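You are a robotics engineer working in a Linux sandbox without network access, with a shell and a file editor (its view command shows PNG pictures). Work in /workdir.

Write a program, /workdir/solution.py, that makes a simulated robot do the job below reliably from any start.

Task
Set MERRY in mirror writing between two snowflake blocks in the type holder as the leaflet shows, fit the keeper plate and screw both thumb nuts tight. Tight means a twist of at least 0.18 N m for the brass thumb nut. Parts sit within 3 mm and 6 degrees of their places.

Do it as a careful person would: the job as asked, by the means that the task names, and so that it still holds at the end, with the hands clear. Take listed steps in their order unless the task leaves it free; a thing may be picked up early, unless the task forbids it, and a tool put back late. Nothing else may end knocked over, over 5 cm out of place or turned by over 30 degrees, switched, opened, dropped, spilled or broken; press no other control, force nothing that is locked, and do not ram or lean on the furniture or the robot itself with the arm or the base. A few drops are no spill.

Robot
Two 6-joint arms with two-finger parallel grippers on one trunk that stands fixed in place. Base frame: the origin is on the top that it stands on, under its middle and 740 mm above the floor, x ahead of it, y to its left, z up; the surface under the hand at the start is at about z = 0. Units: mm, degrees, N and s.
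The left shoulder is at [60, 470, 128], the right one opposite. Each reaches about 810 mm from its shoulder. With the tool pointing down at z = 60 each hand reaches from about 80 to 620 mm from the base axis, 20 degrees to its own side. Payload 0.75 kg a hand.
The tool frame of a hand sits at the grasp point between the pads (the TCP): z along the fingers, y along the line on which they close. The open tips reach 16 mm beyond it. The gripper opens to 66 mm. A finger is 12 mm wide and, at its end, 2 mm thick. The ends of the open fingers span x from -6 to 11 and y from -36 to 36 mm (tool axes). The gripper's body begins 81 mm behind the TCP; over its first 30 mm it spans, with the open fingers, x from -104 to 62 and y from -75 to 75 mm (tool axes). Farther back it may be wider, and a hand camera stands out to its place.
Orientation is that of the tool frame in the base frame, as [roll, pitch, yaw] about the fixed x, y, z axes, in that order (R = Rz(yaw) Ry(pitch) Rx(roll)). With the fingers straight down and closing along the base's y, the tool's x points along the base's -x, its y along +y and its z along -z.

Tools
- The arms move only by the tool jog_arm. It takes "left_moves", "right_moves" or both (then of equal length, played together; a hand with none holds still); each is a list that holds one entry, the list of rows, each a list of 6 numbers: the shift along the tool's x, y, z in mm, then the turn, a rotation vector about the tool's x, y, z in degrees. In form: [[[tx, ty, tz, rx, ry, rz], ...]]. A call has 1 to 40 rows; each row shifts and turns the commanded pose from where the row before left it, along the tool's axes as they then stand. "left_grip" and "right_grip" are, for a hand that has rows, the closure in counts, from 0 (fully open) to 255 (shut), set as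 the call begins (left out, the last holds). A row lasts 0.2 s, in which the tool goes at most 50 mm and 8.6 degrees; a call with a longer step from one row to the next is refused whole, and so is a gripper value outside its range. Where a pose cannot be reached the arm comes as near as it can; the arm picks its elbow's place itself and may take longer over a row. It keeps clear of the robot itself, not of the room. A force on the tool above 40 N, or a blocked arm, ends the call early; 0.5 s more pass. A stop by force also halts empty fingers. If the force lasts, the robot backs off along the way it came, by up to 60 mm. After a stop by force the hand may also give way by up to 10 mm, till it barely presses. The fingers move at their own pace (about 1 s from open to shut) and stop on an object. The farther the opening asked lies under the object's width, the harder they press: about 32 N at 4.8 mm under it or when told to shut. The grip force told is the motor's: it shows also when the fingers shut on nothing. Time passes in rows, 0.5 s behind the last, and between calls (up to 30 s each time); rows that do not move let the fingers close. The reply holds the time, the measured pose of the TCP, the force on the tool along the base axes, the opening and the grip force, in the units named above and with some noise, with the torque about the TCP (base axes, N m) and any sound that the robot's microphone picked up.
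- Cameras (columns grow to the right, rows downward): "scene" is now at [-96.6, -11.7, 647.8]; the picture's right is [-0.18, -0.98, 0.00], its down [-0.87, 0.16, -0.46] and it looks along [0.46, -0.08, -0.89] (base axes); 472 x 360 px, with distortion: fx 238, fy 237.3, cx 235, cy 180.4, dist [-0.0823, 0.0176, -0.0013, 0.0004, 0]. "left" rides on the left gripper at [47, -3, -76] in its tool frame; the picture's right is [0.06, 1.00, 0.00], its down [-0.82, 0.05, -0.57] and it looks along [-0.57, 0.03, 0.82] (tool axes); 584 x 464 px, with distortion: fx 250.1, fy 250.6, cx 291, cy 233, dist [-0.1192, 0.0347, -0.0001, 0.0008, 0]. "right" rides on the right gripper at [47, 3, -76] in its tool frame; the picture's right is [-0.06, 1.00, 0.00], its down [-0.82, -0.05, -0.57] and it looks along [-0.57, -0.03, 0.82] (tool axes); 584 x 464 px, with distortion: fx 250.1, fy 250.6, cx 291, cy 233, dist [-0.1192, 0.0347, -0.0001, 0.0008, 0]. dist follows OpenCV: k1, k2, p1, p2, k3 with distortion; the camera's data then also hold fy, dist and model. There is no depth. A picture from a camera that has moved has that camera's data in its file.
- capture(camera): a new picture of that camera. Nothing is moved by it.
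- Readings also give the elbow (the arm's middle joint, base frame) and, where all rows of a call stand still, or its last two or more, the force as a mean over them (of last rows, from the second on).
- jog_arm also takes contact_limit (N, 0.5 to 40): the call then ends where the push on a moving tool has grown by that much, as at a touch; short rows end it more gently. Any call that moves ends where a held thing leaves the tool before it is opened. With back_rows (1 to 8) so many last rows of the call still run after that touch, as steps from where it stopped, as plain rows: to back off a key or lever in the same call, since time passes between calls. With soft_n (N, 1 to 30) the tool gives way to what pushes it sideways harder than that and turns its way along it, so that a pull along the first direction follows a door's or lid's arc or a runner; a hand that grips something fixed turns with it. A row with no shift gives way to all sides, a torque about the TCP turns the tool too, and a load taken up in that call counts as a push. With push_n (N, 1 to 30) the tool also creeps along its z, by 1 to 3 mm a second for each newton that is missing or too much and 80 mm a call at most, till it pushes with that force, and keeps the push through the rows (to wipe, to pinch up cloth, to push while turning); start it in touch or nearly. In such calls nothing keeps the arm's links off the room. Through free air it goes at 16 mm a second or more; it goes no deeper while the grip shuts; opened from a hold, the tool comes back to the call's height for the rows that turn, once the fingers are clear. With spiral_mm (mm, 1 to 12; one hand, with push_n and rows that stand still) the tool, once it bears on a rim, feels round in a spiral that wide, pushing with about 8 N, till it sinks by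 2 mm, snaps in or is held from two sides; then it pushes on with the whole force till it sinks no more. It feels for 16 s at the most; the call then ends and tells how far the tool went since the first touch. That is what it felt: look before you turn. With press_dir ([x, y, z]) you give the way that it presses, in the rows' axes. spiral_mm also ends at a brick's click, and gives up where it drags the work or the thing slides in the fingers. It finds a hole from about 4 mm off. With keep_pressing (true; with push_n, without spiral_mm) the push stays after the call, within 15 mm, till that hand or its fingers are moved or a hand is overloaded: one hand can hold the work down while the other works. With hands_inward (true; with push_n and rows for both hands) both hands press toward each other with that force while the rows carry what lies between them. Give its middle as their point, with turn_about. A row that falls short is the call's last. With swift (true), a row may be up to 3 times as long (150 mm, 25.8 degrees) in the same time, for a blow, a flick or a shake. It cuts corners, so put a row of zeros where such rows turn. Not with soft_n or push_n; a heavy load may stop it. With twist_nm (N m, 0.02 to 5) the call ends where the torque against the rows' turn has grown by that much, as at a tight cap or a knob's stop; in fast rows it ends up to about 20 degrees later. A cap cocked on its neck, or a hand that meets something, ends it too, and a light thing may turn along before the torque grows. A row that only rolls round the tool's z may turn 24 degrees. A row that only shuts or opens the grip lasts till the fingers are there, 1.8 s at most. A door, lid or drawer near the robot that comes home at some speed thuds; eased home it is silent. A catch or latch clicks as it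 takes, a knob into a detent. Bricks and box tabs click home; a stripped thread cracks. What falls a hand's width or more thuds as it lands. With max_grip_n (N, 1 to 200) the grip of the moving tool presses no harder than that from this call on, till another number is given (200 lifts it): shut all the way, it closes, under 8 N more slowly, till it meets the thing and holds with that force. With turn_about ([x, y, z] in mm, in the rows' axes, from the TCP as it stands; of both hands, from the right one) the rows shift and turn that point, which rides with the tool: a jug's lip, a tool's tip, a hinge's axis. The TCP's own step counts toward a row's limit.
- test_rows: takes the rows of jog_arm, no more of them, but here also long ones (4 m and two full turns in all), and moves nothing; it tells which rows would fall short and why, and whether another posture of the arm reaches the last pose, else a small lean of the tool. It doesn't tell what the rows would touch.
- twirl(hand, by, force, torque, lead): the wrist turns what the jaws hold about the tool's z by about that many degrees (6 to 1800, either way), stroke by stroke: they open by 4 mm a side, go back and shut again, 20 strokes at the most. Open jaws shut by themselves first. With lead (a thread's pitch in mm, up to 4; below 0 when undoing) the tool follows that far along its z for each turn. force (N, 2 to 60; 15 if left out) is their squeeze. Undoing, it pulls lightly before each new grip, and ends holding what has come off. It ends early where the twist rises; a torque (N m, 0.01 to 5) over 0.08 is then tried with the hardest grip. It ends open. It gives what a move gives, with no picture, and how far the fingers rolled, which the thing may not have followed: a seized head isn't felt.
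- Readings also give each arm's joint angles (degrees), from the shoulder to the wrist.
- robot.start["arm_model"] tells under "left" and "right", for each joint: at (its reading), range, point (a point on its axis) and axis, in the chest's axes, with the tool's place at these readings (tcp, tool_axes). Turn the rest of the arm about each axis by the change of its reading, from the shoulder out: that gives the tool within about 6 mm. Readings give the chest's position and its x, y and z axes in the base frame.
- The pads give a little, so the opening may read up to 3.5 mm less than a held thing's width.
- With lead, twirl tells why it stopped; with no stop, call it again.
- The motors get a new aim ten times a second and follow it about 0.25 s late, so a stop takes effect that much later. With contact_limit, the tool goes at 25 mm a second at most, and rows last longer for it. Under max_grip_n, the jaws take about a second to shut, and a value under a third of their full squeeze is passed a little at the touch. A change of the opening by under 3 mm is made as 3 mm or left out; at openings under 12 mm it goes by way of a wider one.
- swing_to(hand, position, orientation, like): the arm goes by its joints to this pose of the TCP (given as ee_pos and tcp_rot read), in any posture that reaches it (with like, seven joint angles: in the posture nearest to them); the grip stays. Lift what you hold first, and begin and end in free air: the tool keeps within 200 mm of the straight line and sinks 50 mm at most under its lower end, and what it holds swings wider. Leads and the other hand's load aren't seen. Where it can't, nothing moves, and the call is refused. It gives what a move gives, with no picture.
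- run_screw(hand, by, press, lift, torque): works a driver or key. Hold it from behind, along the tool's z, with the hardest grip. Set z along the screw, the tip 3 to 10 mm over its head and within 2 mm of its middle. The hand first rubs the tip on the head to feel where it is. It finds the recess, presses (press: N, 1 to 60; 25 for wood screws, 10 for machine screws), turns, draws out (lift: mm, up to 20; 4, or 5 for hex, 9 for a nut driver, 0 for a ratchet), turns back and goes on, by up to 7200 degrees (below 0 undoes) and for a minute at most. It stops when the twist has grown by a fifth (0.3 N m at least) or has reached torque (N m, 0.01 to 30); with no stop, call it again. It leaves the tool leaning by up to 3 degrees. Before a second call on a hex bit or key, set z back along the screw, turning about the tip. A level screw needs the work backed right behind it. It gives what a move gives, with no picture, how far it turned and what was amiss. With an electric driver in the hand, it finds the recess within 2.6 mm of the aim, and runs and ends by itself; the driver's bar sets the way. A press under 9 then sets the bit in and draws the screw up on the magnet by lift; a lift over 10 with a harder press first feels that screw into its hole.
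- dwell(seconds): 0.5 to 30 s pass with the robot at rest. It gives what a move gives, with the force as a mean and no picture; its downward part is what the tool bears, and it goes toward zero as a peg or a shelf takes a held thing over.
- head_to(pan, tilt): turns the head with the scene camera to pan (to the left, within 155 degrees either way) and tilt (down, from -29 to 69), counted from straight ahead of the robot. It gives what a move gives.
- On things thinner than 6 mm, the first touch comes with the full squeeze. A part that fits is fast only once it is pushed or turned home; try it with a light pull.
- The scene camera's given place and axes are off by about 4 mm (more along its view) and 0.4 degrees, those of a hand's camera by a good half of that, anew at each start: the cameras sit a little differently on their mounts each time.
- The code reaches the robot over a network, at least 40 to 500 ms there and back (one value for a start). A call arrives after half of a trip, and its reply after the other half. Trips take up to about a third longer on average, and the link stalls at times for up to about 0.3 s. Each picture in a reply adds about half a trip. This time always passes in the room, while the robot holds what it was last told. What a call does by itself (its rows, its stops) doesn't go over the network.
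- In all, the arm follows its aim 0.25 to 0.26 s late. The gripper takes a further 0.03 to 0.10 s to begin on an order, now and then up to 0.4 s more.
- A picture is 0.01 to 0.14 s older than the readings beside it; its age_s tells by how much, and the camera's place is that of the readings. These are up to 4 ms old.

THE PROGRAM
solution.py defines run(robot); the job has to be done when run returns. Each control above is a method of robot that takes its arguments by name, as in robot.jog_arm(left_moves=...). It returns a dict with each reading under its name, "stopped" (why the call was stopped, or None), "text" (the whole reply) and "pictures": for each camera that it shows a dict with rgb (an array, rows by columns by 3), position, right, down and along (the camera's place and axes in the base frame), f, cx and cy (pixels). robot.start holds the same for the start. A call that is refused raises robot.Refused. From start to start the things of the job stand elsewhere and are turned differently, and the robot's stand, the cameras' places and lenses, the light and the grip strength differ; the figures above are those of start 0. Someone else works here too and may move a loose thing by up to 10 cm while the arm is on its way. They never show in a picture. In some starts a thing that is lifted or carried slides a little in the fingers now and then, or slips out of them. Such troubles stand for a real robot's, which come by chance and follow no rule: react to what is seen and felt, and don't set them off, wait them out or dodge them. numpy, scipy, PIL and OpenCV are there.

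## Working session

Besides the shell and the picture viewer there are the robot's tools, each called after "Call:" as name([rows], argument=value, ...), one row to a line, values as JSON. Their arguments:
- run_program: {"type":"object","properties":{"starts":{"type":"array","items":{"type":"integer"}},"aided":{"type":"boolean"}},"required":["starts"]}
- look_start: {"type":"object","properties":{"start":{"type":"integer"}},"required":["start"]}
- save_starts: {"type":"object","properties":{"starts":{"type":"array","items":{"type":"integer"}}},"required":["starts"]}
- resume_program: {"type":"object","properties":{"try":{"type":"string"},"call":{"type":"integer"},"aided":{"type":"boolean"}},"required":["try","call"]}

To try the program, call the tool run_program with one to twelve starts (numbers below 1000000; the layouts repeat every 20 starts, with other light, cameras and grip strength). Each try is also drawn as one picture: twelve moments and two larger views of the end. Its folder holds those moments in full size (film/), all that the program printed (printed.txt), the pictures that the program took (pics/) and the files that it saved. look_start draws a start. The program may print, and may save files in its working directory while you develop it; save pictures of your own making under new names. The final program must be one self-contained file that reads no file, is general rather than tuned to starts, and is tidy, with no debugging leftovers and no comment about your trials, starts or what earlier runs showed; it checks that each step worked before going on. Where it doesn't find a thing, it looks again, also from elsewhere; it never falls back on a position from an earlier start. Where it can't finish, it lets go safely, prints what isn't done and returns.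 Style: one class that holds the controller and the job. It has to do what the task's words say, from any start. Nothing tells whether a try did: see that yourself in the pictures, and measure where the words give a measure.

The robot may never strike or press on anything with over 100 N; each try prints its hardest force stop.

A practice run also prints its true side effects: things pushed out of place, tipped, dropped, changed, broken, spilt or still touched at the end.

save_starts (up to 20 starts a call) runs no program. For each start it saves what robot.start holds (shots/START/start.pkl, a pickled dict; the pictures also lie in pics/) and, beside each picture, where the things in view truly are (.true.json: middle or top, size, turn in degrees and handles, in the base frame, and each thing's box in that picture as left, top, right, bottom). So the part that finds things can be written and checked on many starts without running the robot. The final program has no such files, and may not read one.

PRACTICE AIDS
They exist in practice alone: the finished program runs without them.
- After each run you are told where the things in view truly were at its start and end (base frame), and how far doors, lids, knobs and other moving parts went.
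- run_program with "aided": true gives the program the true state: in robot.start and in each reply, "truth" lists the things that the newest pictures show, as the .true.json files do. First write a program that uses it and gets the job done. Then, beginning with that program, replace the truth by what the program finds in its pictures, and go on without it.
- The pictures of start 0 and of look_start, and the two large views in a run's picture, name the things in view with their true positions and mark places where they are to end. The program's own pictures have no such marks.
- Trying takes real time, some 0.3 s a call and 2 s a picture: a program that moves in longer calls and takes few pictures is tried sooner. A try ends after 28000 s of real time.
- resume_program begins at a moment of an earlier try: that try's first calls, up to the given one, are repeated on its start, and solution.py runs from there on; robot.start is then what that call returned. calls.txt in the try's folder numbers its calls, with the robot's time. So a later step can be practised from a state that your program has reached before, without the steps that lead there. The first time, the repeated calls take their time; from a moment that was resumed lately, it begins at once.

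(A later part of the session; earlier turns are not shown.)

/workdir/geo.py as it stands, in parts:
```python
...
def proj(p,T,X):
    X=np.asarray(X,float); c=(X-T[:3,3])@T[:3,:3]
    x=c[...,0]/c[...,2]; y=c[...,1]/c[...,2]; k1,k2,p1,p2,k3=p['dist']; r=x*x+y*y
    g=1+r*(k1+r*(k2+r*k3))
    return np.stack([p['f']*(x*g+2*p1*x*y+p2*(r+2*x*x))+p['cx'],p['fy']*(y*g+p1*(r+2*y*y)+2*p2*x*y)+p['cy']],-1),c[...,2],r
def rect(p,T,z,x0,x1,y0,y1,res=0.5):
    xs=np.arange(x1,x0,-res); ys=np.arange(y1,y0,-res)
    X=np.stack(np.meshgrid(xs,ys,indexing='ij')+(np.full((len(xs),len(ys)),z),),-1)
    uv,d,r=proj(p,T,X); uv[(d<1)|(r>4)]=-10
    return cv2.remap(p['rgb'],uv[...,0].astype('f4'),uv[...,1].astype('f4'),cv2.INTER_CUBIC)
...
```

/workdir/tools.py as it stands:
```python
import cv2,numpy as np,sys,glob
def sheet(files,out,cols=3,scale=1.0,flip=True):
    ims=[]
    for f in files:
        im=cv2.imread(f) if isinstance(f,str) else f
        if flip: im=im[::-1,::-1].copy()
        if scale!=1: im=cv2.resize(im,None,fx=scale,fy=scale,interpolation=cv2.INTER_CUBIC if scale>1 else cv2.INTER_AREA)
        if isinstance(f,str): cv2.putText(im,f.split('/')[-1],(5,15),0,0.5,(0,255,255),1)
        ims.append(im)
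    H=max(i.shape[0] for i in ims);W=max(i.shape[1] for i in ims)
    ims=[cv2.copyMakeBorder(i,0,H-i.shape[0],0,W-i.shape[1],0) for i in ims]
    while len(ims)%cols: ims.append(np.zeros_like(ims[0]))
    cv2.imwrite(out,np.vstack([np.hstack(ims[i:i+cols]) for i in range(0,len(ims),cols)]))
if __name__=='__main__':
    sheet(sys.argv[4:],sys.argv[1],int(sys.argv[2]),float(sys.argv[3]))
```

View /workdir/tmp/a.png

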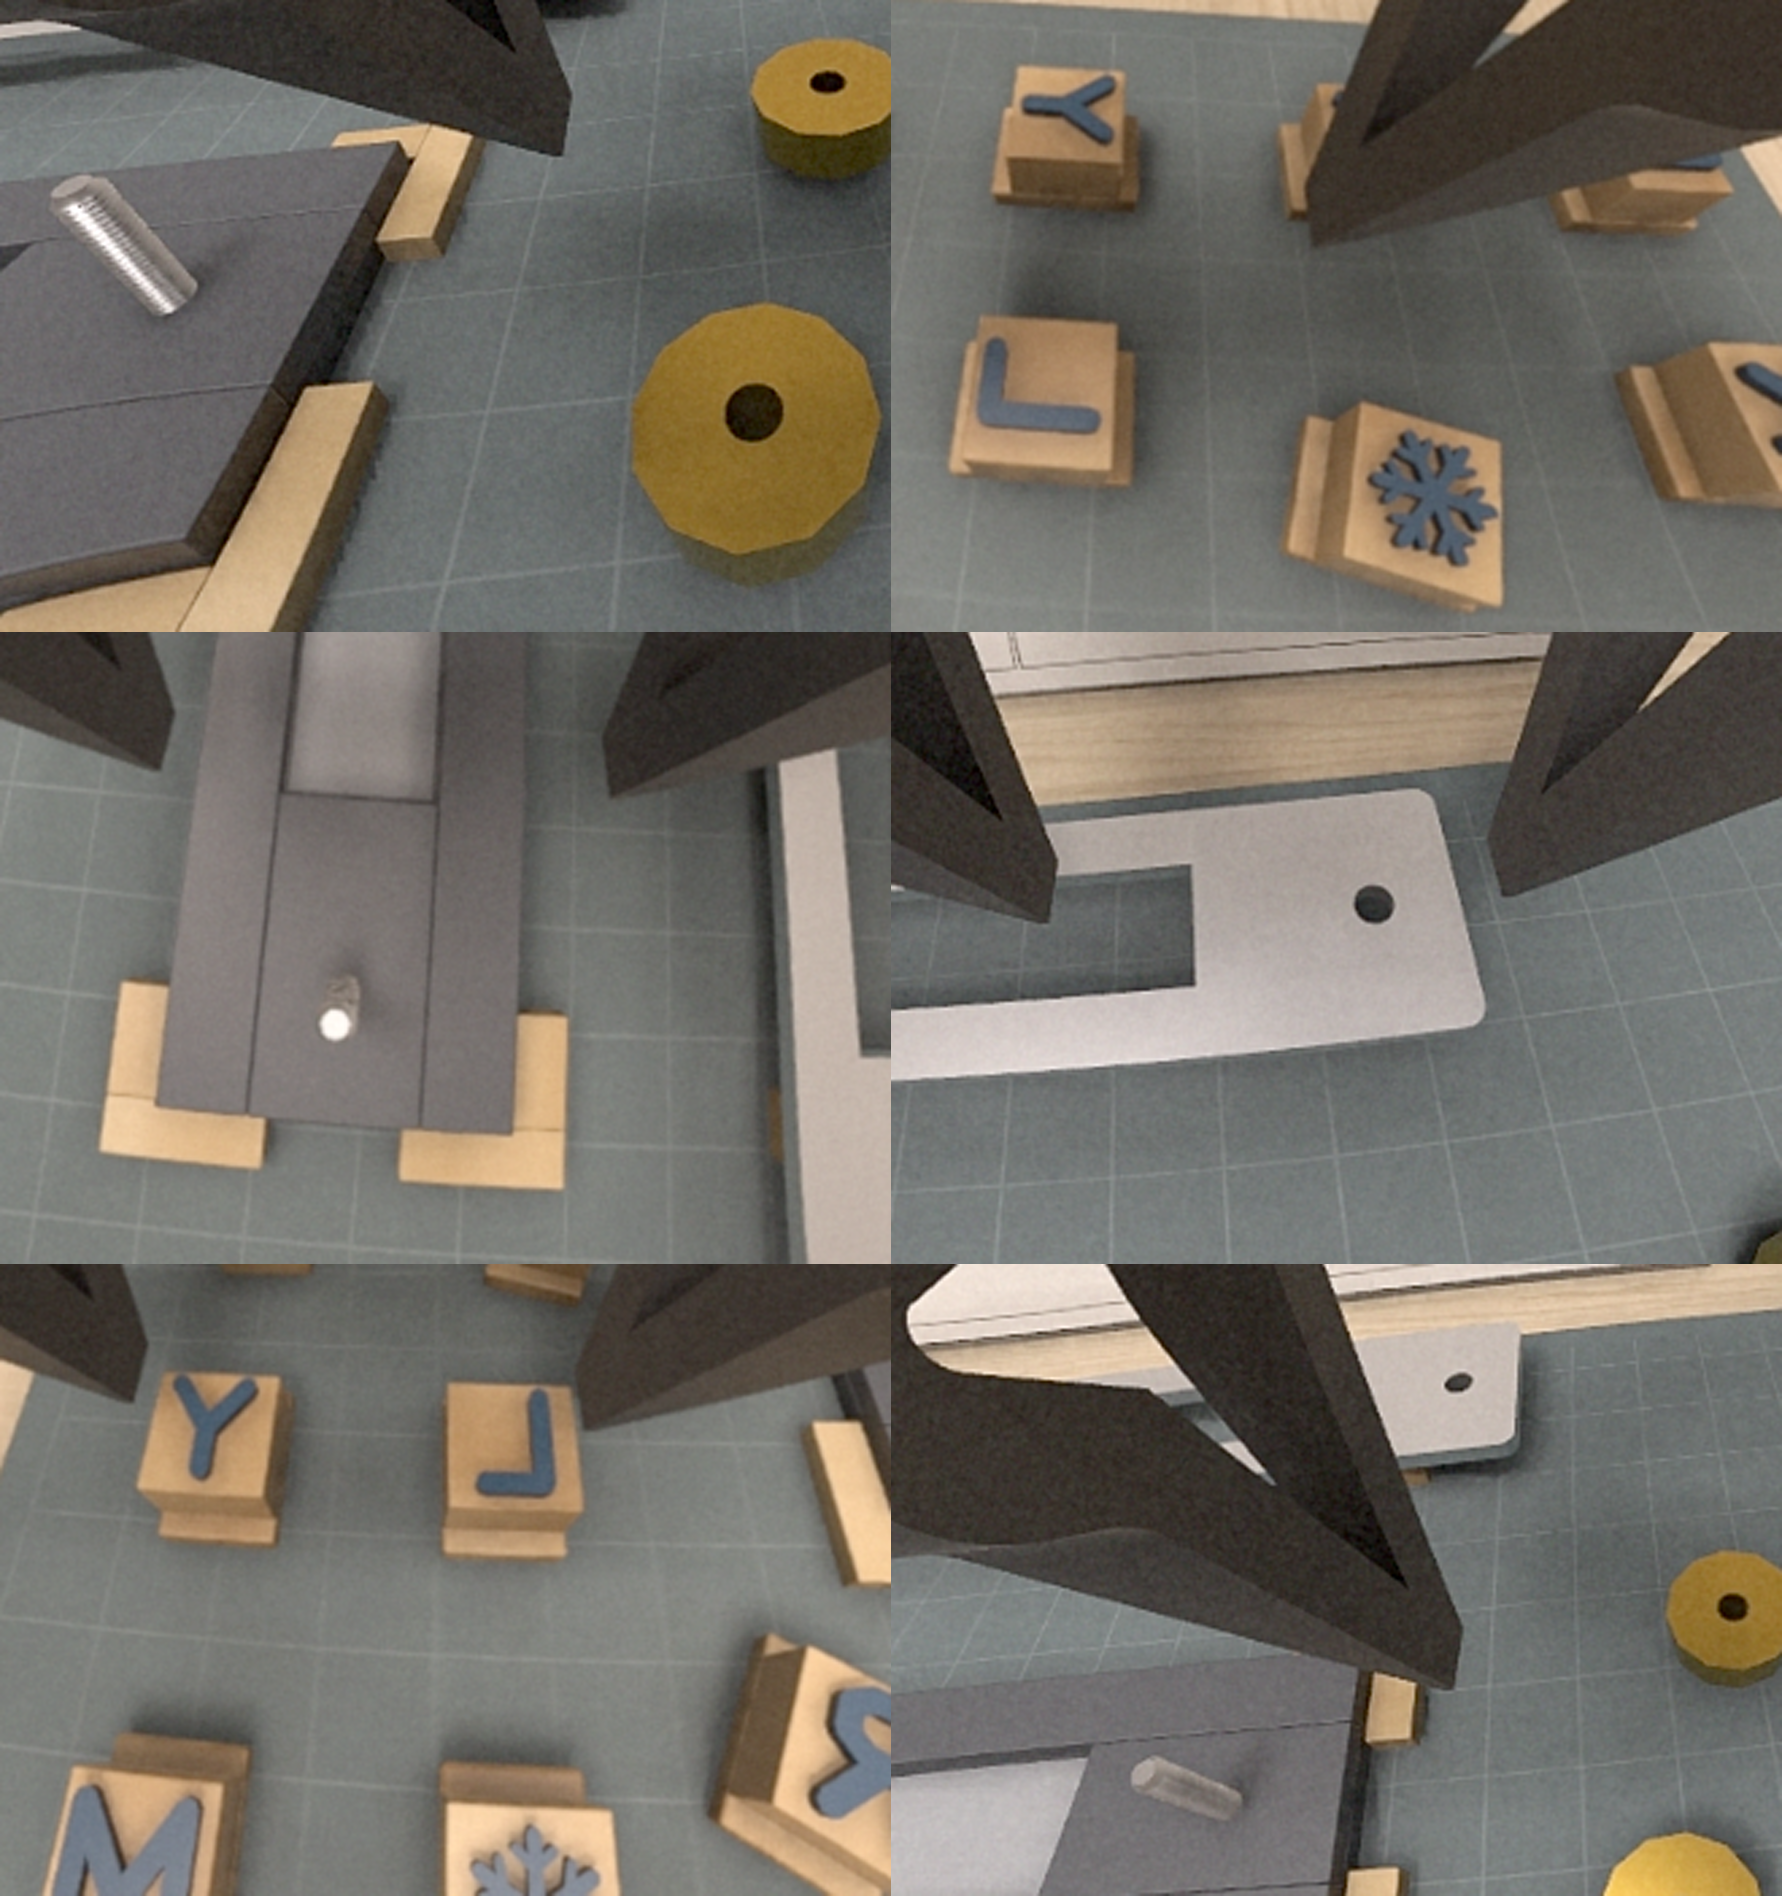

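```bash
cd /workdir; cat > meas2.py <<'EOF'
from geo import *
import tools
V=pickle.load(open('tmp/V.pkl','rb'))
for i,p,T in V: T[:3,3]-=[255.2,-60,0]
def tri(name,axis,c,z,a0,a1,views=None,w=1.5,sign=0,ridge=False):
    A=[];B=[];I=[]
    for i,p,T in V:
        if views is not None and i not in views: continue
        cs=c+np.arange(-w-1,w+1,0.05); al=np.linspace(a0,a1,40)
        X=np.zeros((len(cs),40,3)); X[...,axis]=cs[:,None]; X[...,1-axis]=al[None]; X[...,2]=z
        uv,d,r=proj(p,T,X)
        ok=((uv[...,0]>2)&(uv[...,0]<581)&(uv[...,1]>2)&(uv[...,1]<461)&(d>0)&(r<3)).all(0)
        im=cv2.remap(p['rgb'].astype('f4'),uv[...,0].astype('f4'),uv[...,1].astype('f4'),cv2.INTER_CUBIC)
        ok&=im.mean((0,2))>45
        if ok.sum()<20: continue
        pp=np.linalg.norm(uv[-1,ok]-uv[0,ok],axis=1).mean()/(cs[-1]-cs[0])
        if pp<1.2: continue
        pr=np.median(im[:,ok],1).mean(1)
        g=ndi.gaussian_filter1d(pr,4,order=2 if ridge else 1,mode='nearest')
        g=g*sign if sign else np.abs(g)
        j=20+g[20:-20].argmax()
        if j in(20,len(g)-21): continue
        s=(cs[j]-T[axis,3])/(z-T[2,3]); A.append([1,-s]); B.append(cs[j]-s*z); I.append(i)
    A=np.array(A);B=np.array(B)
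    r=opt.least_squares(lambda v:A@v-B,[c,z],loss='cauchy',f_scale=0.15)
    print(name,r.x.round(2),'slopes',A[:,1].min().round(2),A[:,1].max().round(2),dict(zip(I,r.fun.round(1).tolist())))
if __name__=='__main__':
    tri('seam+',0,16,20,85,130,ridge=True,sign=1)
    tri('seam-',0,-16,20,85,130,ridge=True,sign=1)
    tri('seam+',0,16,20,-130,-85,ridge=True,sign=1)
    tri('seam-',0,-16,20,-130,-85,ridge=True,sign=1)
    tri('pocket y-',1,-78,20,-12,12,w=2)
    tri('pocket y+',1,78,20,-12,12,w=2)
    tri('holder y-',1,-135,20,-30,30,w=2)
    tri('holder y+',1,135,20,-30,30,w=2)
    tri('plate x-',0,105-24,25,-140,60,sign=1)
    tri('plate x+',0,105+24,25,-140,60,sign=-1)
    tri('win x-',0,105-12,25,-110,30,sign=-1,w=2)
    tri('win x+',0,105+12,25,-110,30,sign=1,w=2)
    tri('win y-',1,-40-78,25,96,114,sign=-1,w=2.5)
    tri('win y+',1,-40+78,25,96,114,sign=1,w=2.5)
    tri('plate y-',1,-40-128,25,90,120,sign=1,w=2)
    tri('plate y+',1,-40+128,25,90,120,sign=-1,w=2)
    ims=[]
    for i,p,T in V:
        if i in(5,8,18,19):
            im=rect(p,T,20,-45,45,-150,150,0.17)[...,::-1].copy()
            f=lambda x,y:(int((150-y)/.17),int((45-x)/.17))
            for x in range(-40,41,10):
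                for y in range(-140,141,10): cv2.circle(im,f(x,y),1,(0,0,255))
            ims.append(im)
    tools.sheet(ims,'tmp/a.png',1,0.9,False)
EOF
python3 meas2.py
```

```text
seam+ [15.12 19.44] slopes 0.08 0.39 {8: -0.1, 9: 0.0, 11: 0.1, 17: -0.1, 18: 0.0, 19: 0.0, 20: 0.0}
seam- [-15.4   19.44] slopes -0.15 0.43 {2: 0.1, 8: -0.1, 9: -0.0, 11: -0.1, 12: 0.1, 13: -0.1, 14: 0.1, 17: -0.0, 18: -0.0, 19: 0.0, 20: -0.0, 21: 0.1}
seam+ [15.35 19.1 ] slopes 0.06 0.39 {3: 0.1, 5: 0.0, 8: -0.0, 9: -0.1, 10: -0.1, 19: 0.0, 20: 0.0, 21: 0.0}
seam- [-15.37  19.53] slopes -0.15 0.17 {2: 0.0, 3: 0.1, 5: 0.0, 8: -0.1, 9: -0.0, 10: 0.1, 19: -0.0, 20: 0.0, 21: 0.0}
pocket y- [-77.34  19.29] slopes -0.47 0.96 {3: 0.1, 5: -0.1, 8: 0.1, 9: 0.1, 18: -0.0, 19: -0.7, 20: -0.7, 21: -0.7}
pocket y+ [77.95 19.29] slopes -0.71 0.85 {8: -0.1, 9: -0.0, 11: 0.0, 18: 0.1}
holder y- [-134.68   19.4 ] slopes -0.8 0.52 {3: -0.0, 5: 0.2, 8: 0.0, 9: -0.0, 19: 0.0, 20: -0.0, 21: -0.0}
holder y+ [135.12  19.46] slopes -0.65 0.85 {8: 0.0, 11: -0.1, 13: 0.1, 17: 0.0}
plate x- [80.89 25.11] slopes 0.16 0.61 {1: 0.0, 6: 0.1, 7: -0.1, 19: -0.0, 20: 0.0, 21: 0.0}
plate x+ [128.9   25.32] slopes 0.46 0.99 {6: 0.0, 7: -0.0, 19: 0.1, 20: -0.0, 21: -0.0}
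win x- [93.02 25.29] slopes 0.24 0.7 {6: -0.0, 7: 0.0, 18: 0.0, 21: -0.0}
win x+ [116.86  25.2 ] slopes 0.38 0.89 {6: 0.0, 7: -0.0, 18: -0.0, 19: 0.1, 20: -0.0, 21: -0.0}
win y- [-118.3    24.99] slopes -0.7 0.12 {5: 0.1, 6: 0.0, 7: 0.0, 9: 0.1, 19: -0.1, 20: -0.1, 21: -0.1}
win y+ [38.72 25.36] slopes -1.67 0.57 {6: -0.0, 9: 0.3, 14: 0.0, 17: -0.1}
plate y- [-167.95   25.  ] slopes -0.79 0.27 {3: 0.0, 6: 0.0, 7: 0.0}
plate y+ [88.25 25.19] slopes 0.77 0.77 {6: 0.0}
```

View /workdir/tmp/a.png

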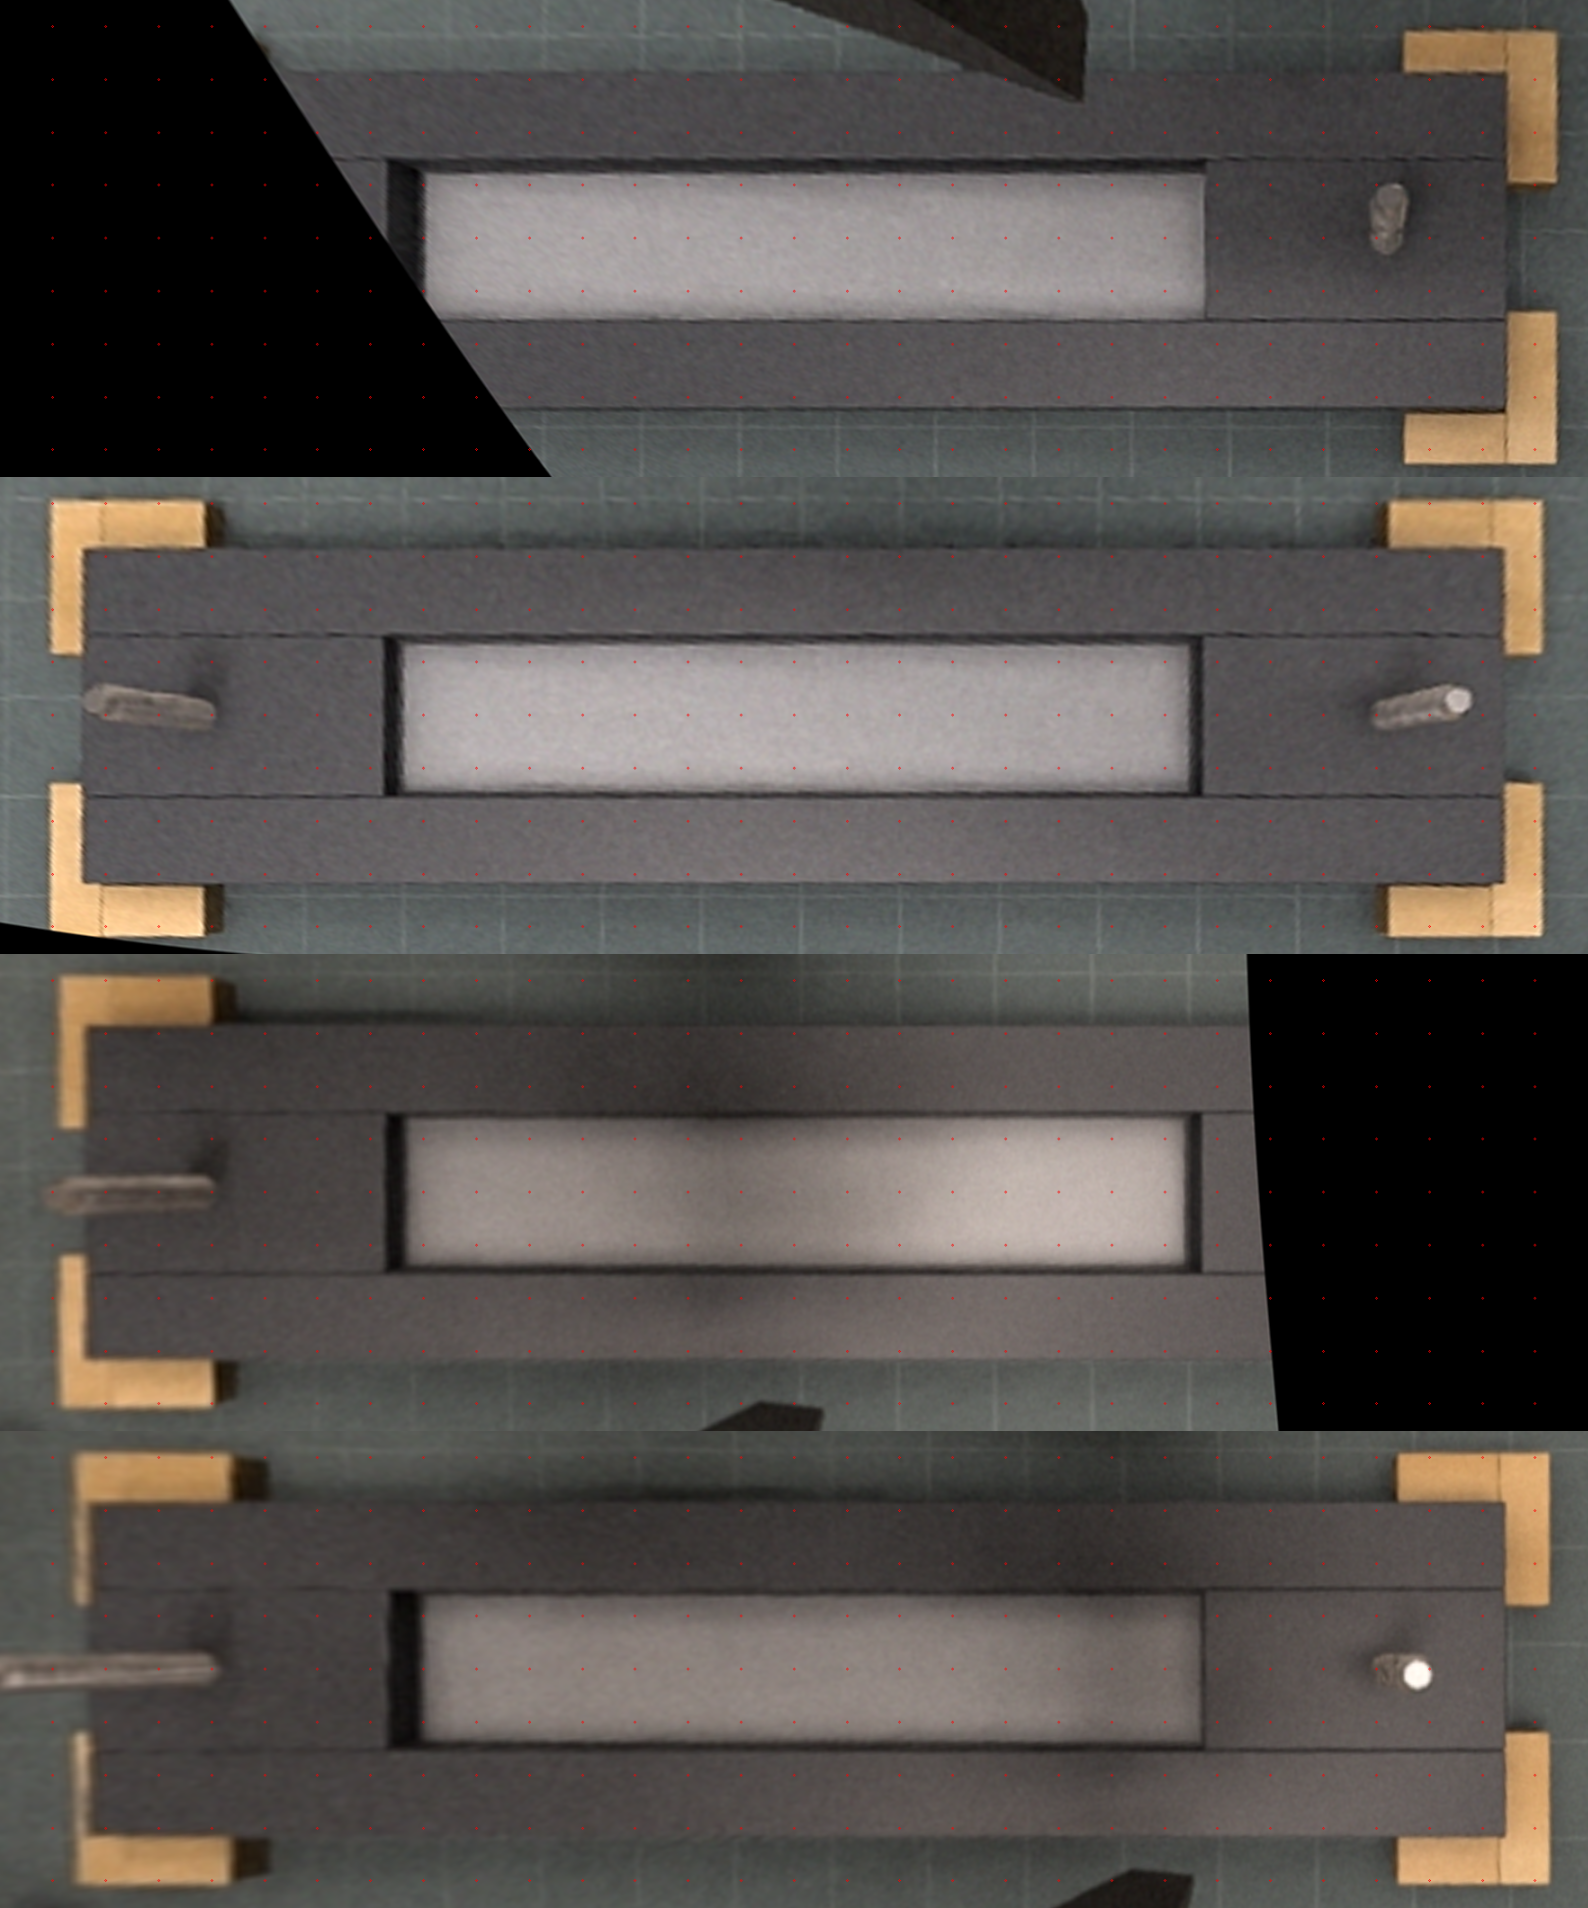

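```bash
cd /workdir; cat > meas3.py <<'EOF'
from meas2 import *
def wire(segs,views,cen,out,R=34,s=7):
    ims=[]
    for i,p,T in V:
        if i not in views: continue
        c=proj(p,T,cen)[0].round().astype(int)
        im=cv2.getRectSubPix(p['rgb'],(2*R+1,2*R+1),(float(c[0]),float(c[1])))[...,::-1]
        im=(255*(im/255.)**0.7).astype('u1')
        im=cv2.resize(im,None,fx=s,fy=s,interpolation=cv2.INTER_CUBIC)
        for S in segs:
            uv=(proj(p,T,S)[0]-c+R+0.5)*s-0.5
            for q in uv: cv2.circle(im,(int(round(q[0])),int(round(q[1]))),1,(0,0,255),-1)
        ims.append(im)
    return ims
def rectg(cx,cy,a,b,z):
    t=np.linspace(-1,1,5)
    return np.array([[cx+a*u,cy+b*v,z] for u in t for v in t if abs(u)==1 or abs(v)==1])
def circ(cx,cy,r,z,n=12,ph=0):
    t=np.arange(n)*2*np.pi/n+ph; return np.c_[cx+r*np.cos(t),cy+r*np.sin(t),np.full(n,z)]
if __name__=='__main__':
    tri('floor y+',1,77.6,13.5,-12,12,w=2,sign=-1,views=[2,5,8,9,18,19,20])
    tri('floor y-',1,-77.6,13.5,-12,12,w=2,sign=1,views=[8,9,18])
    for nm,(bx,by) in dict(L=(-24,208),Y=(-24,260),S=(-86,208)).items():
        tri(nm+' top x-',0,bx-11,29,by-8,by+8,w=1.5,sign=1,views=range(11,18))
        tri(nm+' top x+',0,bx+11,29,by-8,by+8,w=1.5,sign=-1,views=range(11,18))
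        tri(nm+' top y-',1,by-11,29,bx-8,bx+8,w=1.5,sign=1,views=range(11,18))
        tri(nm+' top y+',1,by+11,29,bx-8,bx+8,w=1.5,sign=-1,views=range(11,18))
    ims=wire([rectg(-24,208,11,11,29),rectg(-24,208,15,11,8),rectg(-24,208,15,11,13)],[13,14,15,16],[-24,208,20],'',R=42,s=5)
    ims+=wire([circ(30,-215,14,23),circ(30,-215,14,8),circ(30,-215,3,23)],[2,3,5,7],[30,-215,16],'',R=42,s=5)
    ims+=wire([circ(0,-110,3,44),circ(0,-110,3,19.4)],[3,5,9,19],[0,-110,30],'',R=42,s=5)
    ims+=wire([circ(105,-150,4,25),circ(105,-150,4,20)],[3,5,6,7],[105,-150,25],'',R=23,s=9)
    tools.sheet(ims,'tmp/a.png',4,1,True)
EOF
python3 meas3.py
```

```text
floor y+ [76.92 14.02] slopes 0.52 1.2 {5: -0.0, 8: 0.0, 9: 0.0, 18: -0.1}
floor y- [-76.51  13.38] slopes -0.44 -0.3 {8: -0.0, 9: 0.0, 18: -0.0}
L top x- [-35.17  28.25] slopes -0.26 0.28 {11: -0.7, 12: 0.4, 13: -0.7, 14: 0.0, 15: 1.2, 17: -0.0}
L top x+ [-13.17  28.33] slopes -0.11 0.49 {11: 0.0, 12: -0.3, 13: -0.0, 14: 0.0, 15: -0.1, 16: 0.0, 17: 0.1}
L top y- [197.47  28.7 ] slopes -0.26 0.13 {11: 0.0, 12: -0.0, 13: 0.1, 14: -0.0, 15: 0.0, 16: -0.1}
L top y+ [219.09  28.63] slopes -0.07 0.33 {11: 0.0, 12: 0.1, 13: 0.0, 14: -0.0, 15: 0.0, 16: -0.1}
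Y top x- [-34.94  27.63] slopes -0.21 0.28 {11: -0.0, 12: 0.8, 13: -0.1, 14: 0.0, 15: 0.0}
Y top x+ [-13.11  28.31] slopes -0.11 0.49 {11: 0.1, 12: 0.0, 13: 0.0, 14: 0.0, 15: -0.1, 16: -0.0}
Y top y- [249.31  28.36] slopes 0.1 0.61 {11: 0.0, 12: -0.0, 13: -0.0, 14: 0.0, 15: 0.0, 16: -0.0}
Y top y+ [271.01  28.31] slopes 0.2 0.81 {11: 0.0, 12: -0.0, 13: -0.0, 14: 0.0, 15: 0.0, 16: -0.0}
S top x- [-96.71  28.61] slopes -0.73 -0.5 {12: -0.1, 13: 0.0, 15: -0.0, 16: 0.0}
S top x+ [-75.11  28.19] slopes -0.53 -0.08 {12: -0.1, 13: 0.0, 14: 0.0, 15: 0.1, 16: 0.1, 17: -0.1}
S top y- [197.45  28.29] slopes -0.23 0.13 {12: 0.0, 13: 0.0, 15: 0.0, 16: -0.0}
S top y+ [219.15  28.1 ] slopes -0.07 0.33 {12: -0.1, 13: 0.1, 15: 0.0, 16: -0.0}
```

View /workdir/tmp/a.png

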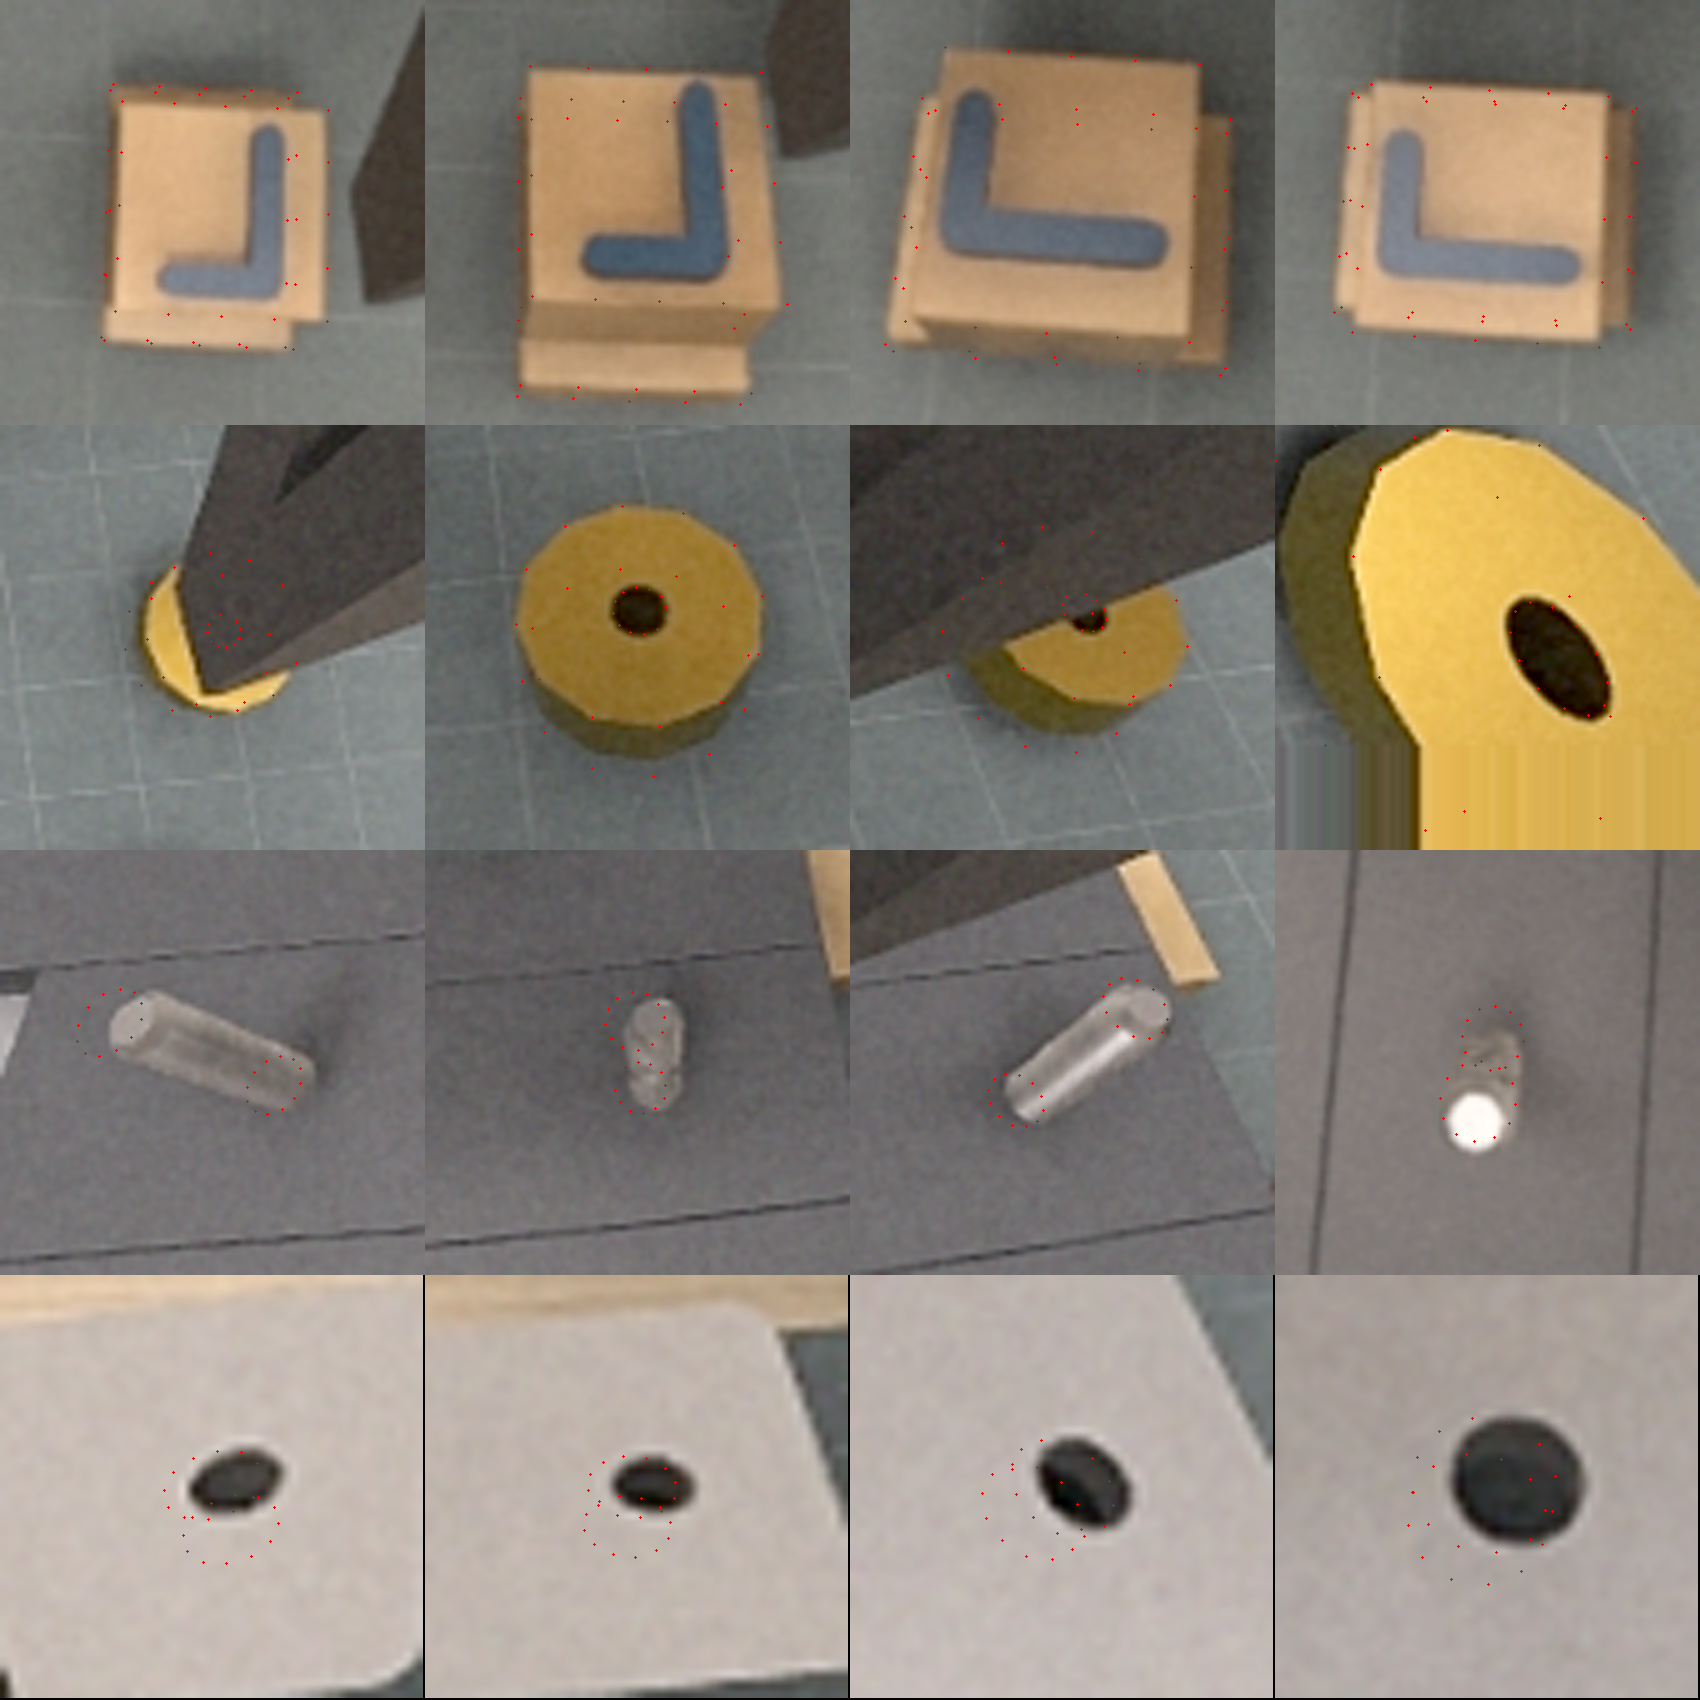

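```bash
cd /workdir; cat > kin.py <<'EOF'
import numpy as np
from scipy.spatial.transform import Rotation as Rot
def pose_of(r,h):
    T=np.eye(4); T[:3,:3]=Rot.from_euler('xyz',r[h+'_tcp_rot'],degrees=True).as_matrix(); T[:3,3]=r[h+'_ee_pos']; return T
def mk(p,yaw=0,tilt=0):
    R=Rot.from_euler('z',yaw,degrees=True).as_matrix()@np.diag([-1.,1,-1])@Rot.from_euler('y',tilt,degrees=True).as_matrix()
    T=np.eye(4);T[:3,:3]=R;T[:3,3]=p;return T
def rows(A,B,step=30,ang=7):
    rv=Rot.from_matrix(A[:3,:3].T@B[:3,:3]).as_rotvec()
    d=B[:3,3]-A[:3,3]
    n=int(max(1,np.ceil(np.linalg.norm(d)/step),np.ceil(np.degrees(np.linalg.norm(rv))/ang)))
    out=[]
    for i in range(n):
        R=A[:3,:3]@Rot.from_rotvec(rv*i/n).as_matrix()
        out.append([float(v) for v in list(R.T@d/n)+list(np.degrees(rv)/n)])
    return out
class Kin:
    def __init__(s,st,h):
        m=st['arm_model'][h]; k=[0,1,3,4,5,6]; s.k=k
        s.at=np.array(m['at'])[k]; s.ax=np.array(m['axis'])[k]; s.ax/=np.linalg.norm(s.ax,axis=1)[:,None]
        s.pt=np.array(m['point'])[k]+st['chest position']
        s.T=np.eye(4); u,_,v=np.linalg.svd(np.array(m['tool_axes']).T); s.T[:3,:3]=u@v; s.T[:3,3]=np.array(m['tcp'])+st['chest position']
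    def fk(s,q):
        M=np.eye(4); A=[];P=[]
        for a,p,d in zip(s.ax,s.pt,np.radians(q-s.at)):
            A.append(M[:3,:3]@a); P.append(M[:3,:3]@p+M[:3,3])
            E=np.eye(4); E[:3,:3]=Rot.from_rotvec(a*d).as_matrix(); E[:3,3]=p-E[:3,:3]@p; M=M@E
        T=M@s.T; A=np.array(A);P=np.array(P)
        return T,np.radians(np.vstack([np.cross(A,T[:3,3]-P).T,A.T]))
    def ik(s,T,q):
        q=np.array(q,float)
        if len(q)==7:q=q[s.k]
        for _ in range(30):
            U,J=s.fk(q); e=np.r_[T[:3,3]-U[:3,3],Rot.from_matrix(T[:3,:3]@U[:3,:3].T).as_rotvec()]
            d=np.linalg.solve(J,e); d*=min(1,15/np.abs(d).max()); q=q+d
            if np.abs(d).max()<1e-4:break
        return q
EOF
cat > solution.py <<'EOF'
import numpy as np, pickle, sys
sys.path.insert(0,'/workdir')
from scipy.spatial.transform import Rotation as Rot
EOF
cat kin.py >> solution.py; cat >> solution.py <<'EOF'
def run(robot):
    log=[]; st=robot.start
    cmd={h:pose_of(st,h) for h in('left','right')}
    def go(h,T,pic=False,**kw):
        r=robot.jog_arm(**{h+'_moves':[rows(cmd[h],T)]},**kw); cmd[h]=T
        log.append((h,T,r,robot.capture(camera=h) if pic else None)); return r
    hy=[t for t in st['truth'] if 'holder' in t['name']][0]['centre']
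    go('right',mk([300,-400,220],0,0))
    h='left'; K=Kin(st,h)
    go(h,mk([hy[0],hy[1]+100,150],60,10))
    T0=mk([hy[0],hy[1],75],90,20)
    r=go(h,T0,True)
    q0=K.ik(T0,r[h+'_joint angles'])
    s=np.r_[np.arange(0,10),np.arange(10,-10,-1),np.arange(-10,11)]/10
    amp=np.array([1.,1,-1.5,2,2,2])
    for i,v in enumerate(s):
        go(h,K.fk(q0+v*amp)[0],i%4==2)
    for i in range(3):
        r=robot.dwell(seconds=3); log.append((h,cmd[h],r,None))
    pickle.dump((st,log),open('log.pkl','wb'))
EOF
```

```text
(no output)
```

Call:
run_program(starts=[0,1,11], aided=true)

```text
start 0: the program ran to its end; ended at 59 s after 71 calls; force stops 0; side effects: none; picture: runs/004_start0/film.png
truly, at the start (base frame, mm): snowflake type block middle [283.0, 135.0, 20.0], turned -105.0 degrees; letter m type block middle [164.0, 200.0, 20.0], turned -90.0 degrees; letter e type block middle [350.0, 200.0, 20.0], turned -90.0 degrees; letter r type block middle [181.0, 101.0, 20.0], turned -117.0 degrees; letter r type block middle [350.0, 148.0, 20.0], turned -90.0 degrees; letter y type block middle [226.0, 200.0, 20.0], turned -90.0 degrees; snowflake type block middle [164.0, 148.0, 20.0], turned -90.0 degrees; keeper plate middle [355.0, -100.0, 23.0], turned -90.0 degrees; brass thumb nut middle [280.0, -275.0, 16.0], turned -90.0 degrees; brass thumb nut middle [223.0, -258.0, 16.0], turned -101.0 degrees; leaflet middle [531.0, -83.0, 133.0], turned -91.0 degrees; iron type holder middle [250.0, -60.0, 26.0], turned -90.0 degrees; type project board middle [250.0, -60.0, 10.0], turned -90.0 degrees; letter n type block middle [288.0, 200.0, 20.0], turned -90.0 degrees; letter l type block middle [226.0, 148.0, 20.0], turned -90.0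 degrees
truly, at the end (base frame, mm): snowflake type block middle [283.0, 135.0, 20.0], turned -105.0 degrees; letter m type block middle [164.0, 200.0, 20.0], turned -90.0 degrees; letter e type block middle [350.0, 200.0, 20.0], turned -90.0 degrees; letter r type block middle [181.0, 101.0, 20.0], turned -117.0 degrees; letter r type block middle [350.0, 148.0, 20.0], turned -90.0 degrees; letter y type block middle [226.0, 200.0, 20.0], turned -90.0 degrees; snowflake type block middle [164.0, 148.0, 20.0], turned -90.0 degrees; keeper plate middle [355.0, -100.0, 23.0], turned -90.0 degrees; brass thumb nut middle [280.0, -275.0, 16.0], turned -90.0 degrees; brass thumb nut middle [223.0, -258.0, 16.0], turned -101.0 degrees; iron type holder middle [250.0, -60.0, 26.0], turned -90.0 degrees; type project board middle [250.0, -60.0, 10.0], turned -90.0 degrees; letter l type block middle [226.0, 148.0, 20.0], turned -90.0 degrees; letter n type block middle [288.0, 200.0, 20.0], turned -90.0 degrees; leaflet middle [531.0, -83.0, 133.0], turned -91.0 degrees; tin middle [125.0, -655.0, 12.0], turned -90.0 degrees

start 1: the program ran to its end; ended at 59 s after 71 calls; force stops 0; side effects: none; picture: runs/004_start1/film.png
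truly, at the start (base frame, mm): snowflake type block middle [388.0, 198.0, 20.0], turned -90.0 degrees; letter m type block middle [264.0, 250.0, 20.0], turned -90.0 degrees; letter e type block middle [435.0, 257.0, 20.0], turned -13.0 degrees; letter r type block middle [264.0, 146.0, 20.0], turned -90.0 degrees; letter r type block middle [450.0, 198.0, 20.0], turned -90.0 degrees; letter y type block middle [326.0, 250.0, 20.0], turned -90.0 degrees; snowflake type block middle [264.0, 198.0, 20.0], turned -90.0 degrees; keeper plate middle [455.0, -50.0, 23.0], turned -90.0 degrees; brass thumb nut middle [380.0, -225.0, 16.0], turned -90.0 degrees; brass thumb nut middle [310.0, -225.0, 16.0], turned -90.0 degrees; letter n type block middle [388.0, 250.0, 20.0], turned -90.0 degrees; letter l type block middle [326.0, 198.0, 20.0], turned -90.0 degrees; tin middle [225.0, -605.0, 12.0], turned -90.0 degrees; iron type holder middle [350.0, -10.0, 26.0], turned -90.0 degrees; type project board middle [350.0, -10.0, 10.0], turned -90.0 degrees; leaflet middle [622.0, -75.0, 133.0], turned -88.0 degrees
truly, at the end (base frame, mm): snowflake type block middle [388.0, 198.0, 20.0], turned -90.0 degrees; letter m type block middle [264.0, 250.0, 20.0], turned -90.0 degrees; letter e type block middle [435.0, 257.0, 20.0], turned -13.0 degrees; letter r type block middle [264.0, 146.0, 20.0], turned -90.0 degrees; letter r type block middle [450.0, 198.0, 20.0], turned -90.0 degrees; letter y type block middle [326.0, 250.0, 20.0], turned -90.0 degrees; snowflake type block middle [264.0, 198.0, 20.0], turned -90.0 degrees; keeper plate middle [455.0, -50.0, 23.0], turned -90.0 degrees; brass thumb nut middle [380.0, -225.0, 16.0], turned -90.0 degrees; brass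 thumb nut middle [310.0, -225.0, 16.0], turned -90.0 degrees; iron type holder middle [350.0, -10.0, 26.0], turned -90.0 degrees; type project board middle [350.0, -10.0, 10.0], turned -90.0 degrees; letter l type block middle [326.0, 198.0, 20.0], turned -90.0 degrees; letter n type block middle [388.0, 250.0, 20.0], turned -90.0 degrees; leaflet middle [622.0, -75.0, 133.0], turned -88.0 degrees; tin middle [225.0, -605.0, 12.0], turned -90.0 degrees

start 11: the program ran to its end; ended at 72 s after 71 calls; force stops 0; side effects: none; picture: runs/004_start11/film.png
truly, at the start (base frame, mm): snowflake type block middle [338.0, 148.0, 20.0], turned -90.0 degrees; letter m type block middle [214.0, 200.0, 20.0], turned -90.0 degrees; letter e type block middle [410.0, 212.0, 20.0], turned 147.0 degrees; letter r type block middle [214.0, 96.0, 20.0], turned -90.0 degrees; letter r type block middle [400.0, 148.0, 20.0], turned -90.0 degrees; letter y type block middle [276.0, 200.0, 20.0], turned -90.0 degrees; snowflake type block middle [214.0, 148.0, 20.0], turned -90.0 degrees; keeper plate middle [405.0, -100.0, 23.0], turned -90.0 degrees; brass thumb nut middle [330.0, -275.0, 16.0], turned -90.0 degrees; brass thumb nut middle [260.0, -275.0, 16.0], turned -90.0 degrees; iron type holder middle [300.0, -60.0, 26.0], turned -90.0 degrees; type project board middle [300.0, -60.0, 10.0], turned -90.0 degrees; leaflet middle [563.0, -3.0, 133.0], turned -88.0 degrees; letter n type block middle [338.0, 200.0, 20.0], turned -90.0 degrees; letter l type block middle [276.0, 148.0, 20.0], turned -90.0 degrees
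truly, at the end (base frame, mm): snowflake type block middle [338.0, 148.0, 20.0], turned -90.0 degrees; letter m type block middle [214.0, 200.0, 20.0], turned -90.0 degrees; letter e type block middle [410.0, 212.0, 20.0], turned 147.0 degrees; letter r type block middle [214.0, 96.0, 20.0], turned -90.0 degrees; letter r type block middle [400.0, 148.0, 20.0], turned -90.0 degrees; letter y type block middle [276.0, 200.0, 20.0], turned -90.0 degrees; snowflake type block middle [214.0, 148.0, 20.0], turned -90.0 degrees; keeper plate middle [405.0, -100.0, 23.0], turned -90.0 degrees; brass thumb nut middle [330.0, -275.0, 16.0], turned -90.0 degrees; brass thumb nut middle [260.0, -275.0, 16.0], turned -90.0 degrees; iron type holder middle [300.0, -60.0, 26.0], turned -90.0 degrees; type project board middle [300.0, -60.0, 10.0], turned -90.0 degrees; letter l type block middle [276.0, 148.0, 20.0], turned -90.0 degrees; leaflet middle [563.0, -3.0, 133.0], turned -88.0 degrees; letter n type block middle [338.0, 200.0, 20.0], turned -90.0 degrees; tin middle [175.0, -655.0, 12.0], turned -90.0 degrees
```

```bash
ls /workdir/runs; python3 -c "import matplotlib"
```

```text
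002_start1
003_start0
004_start0
004_start1
004_start11Traceback (most recent call last):
  File "<string>", line 1, in <module>
    import matplotlib
ModuleNotFoundError: No module named 'matplotlib'
```

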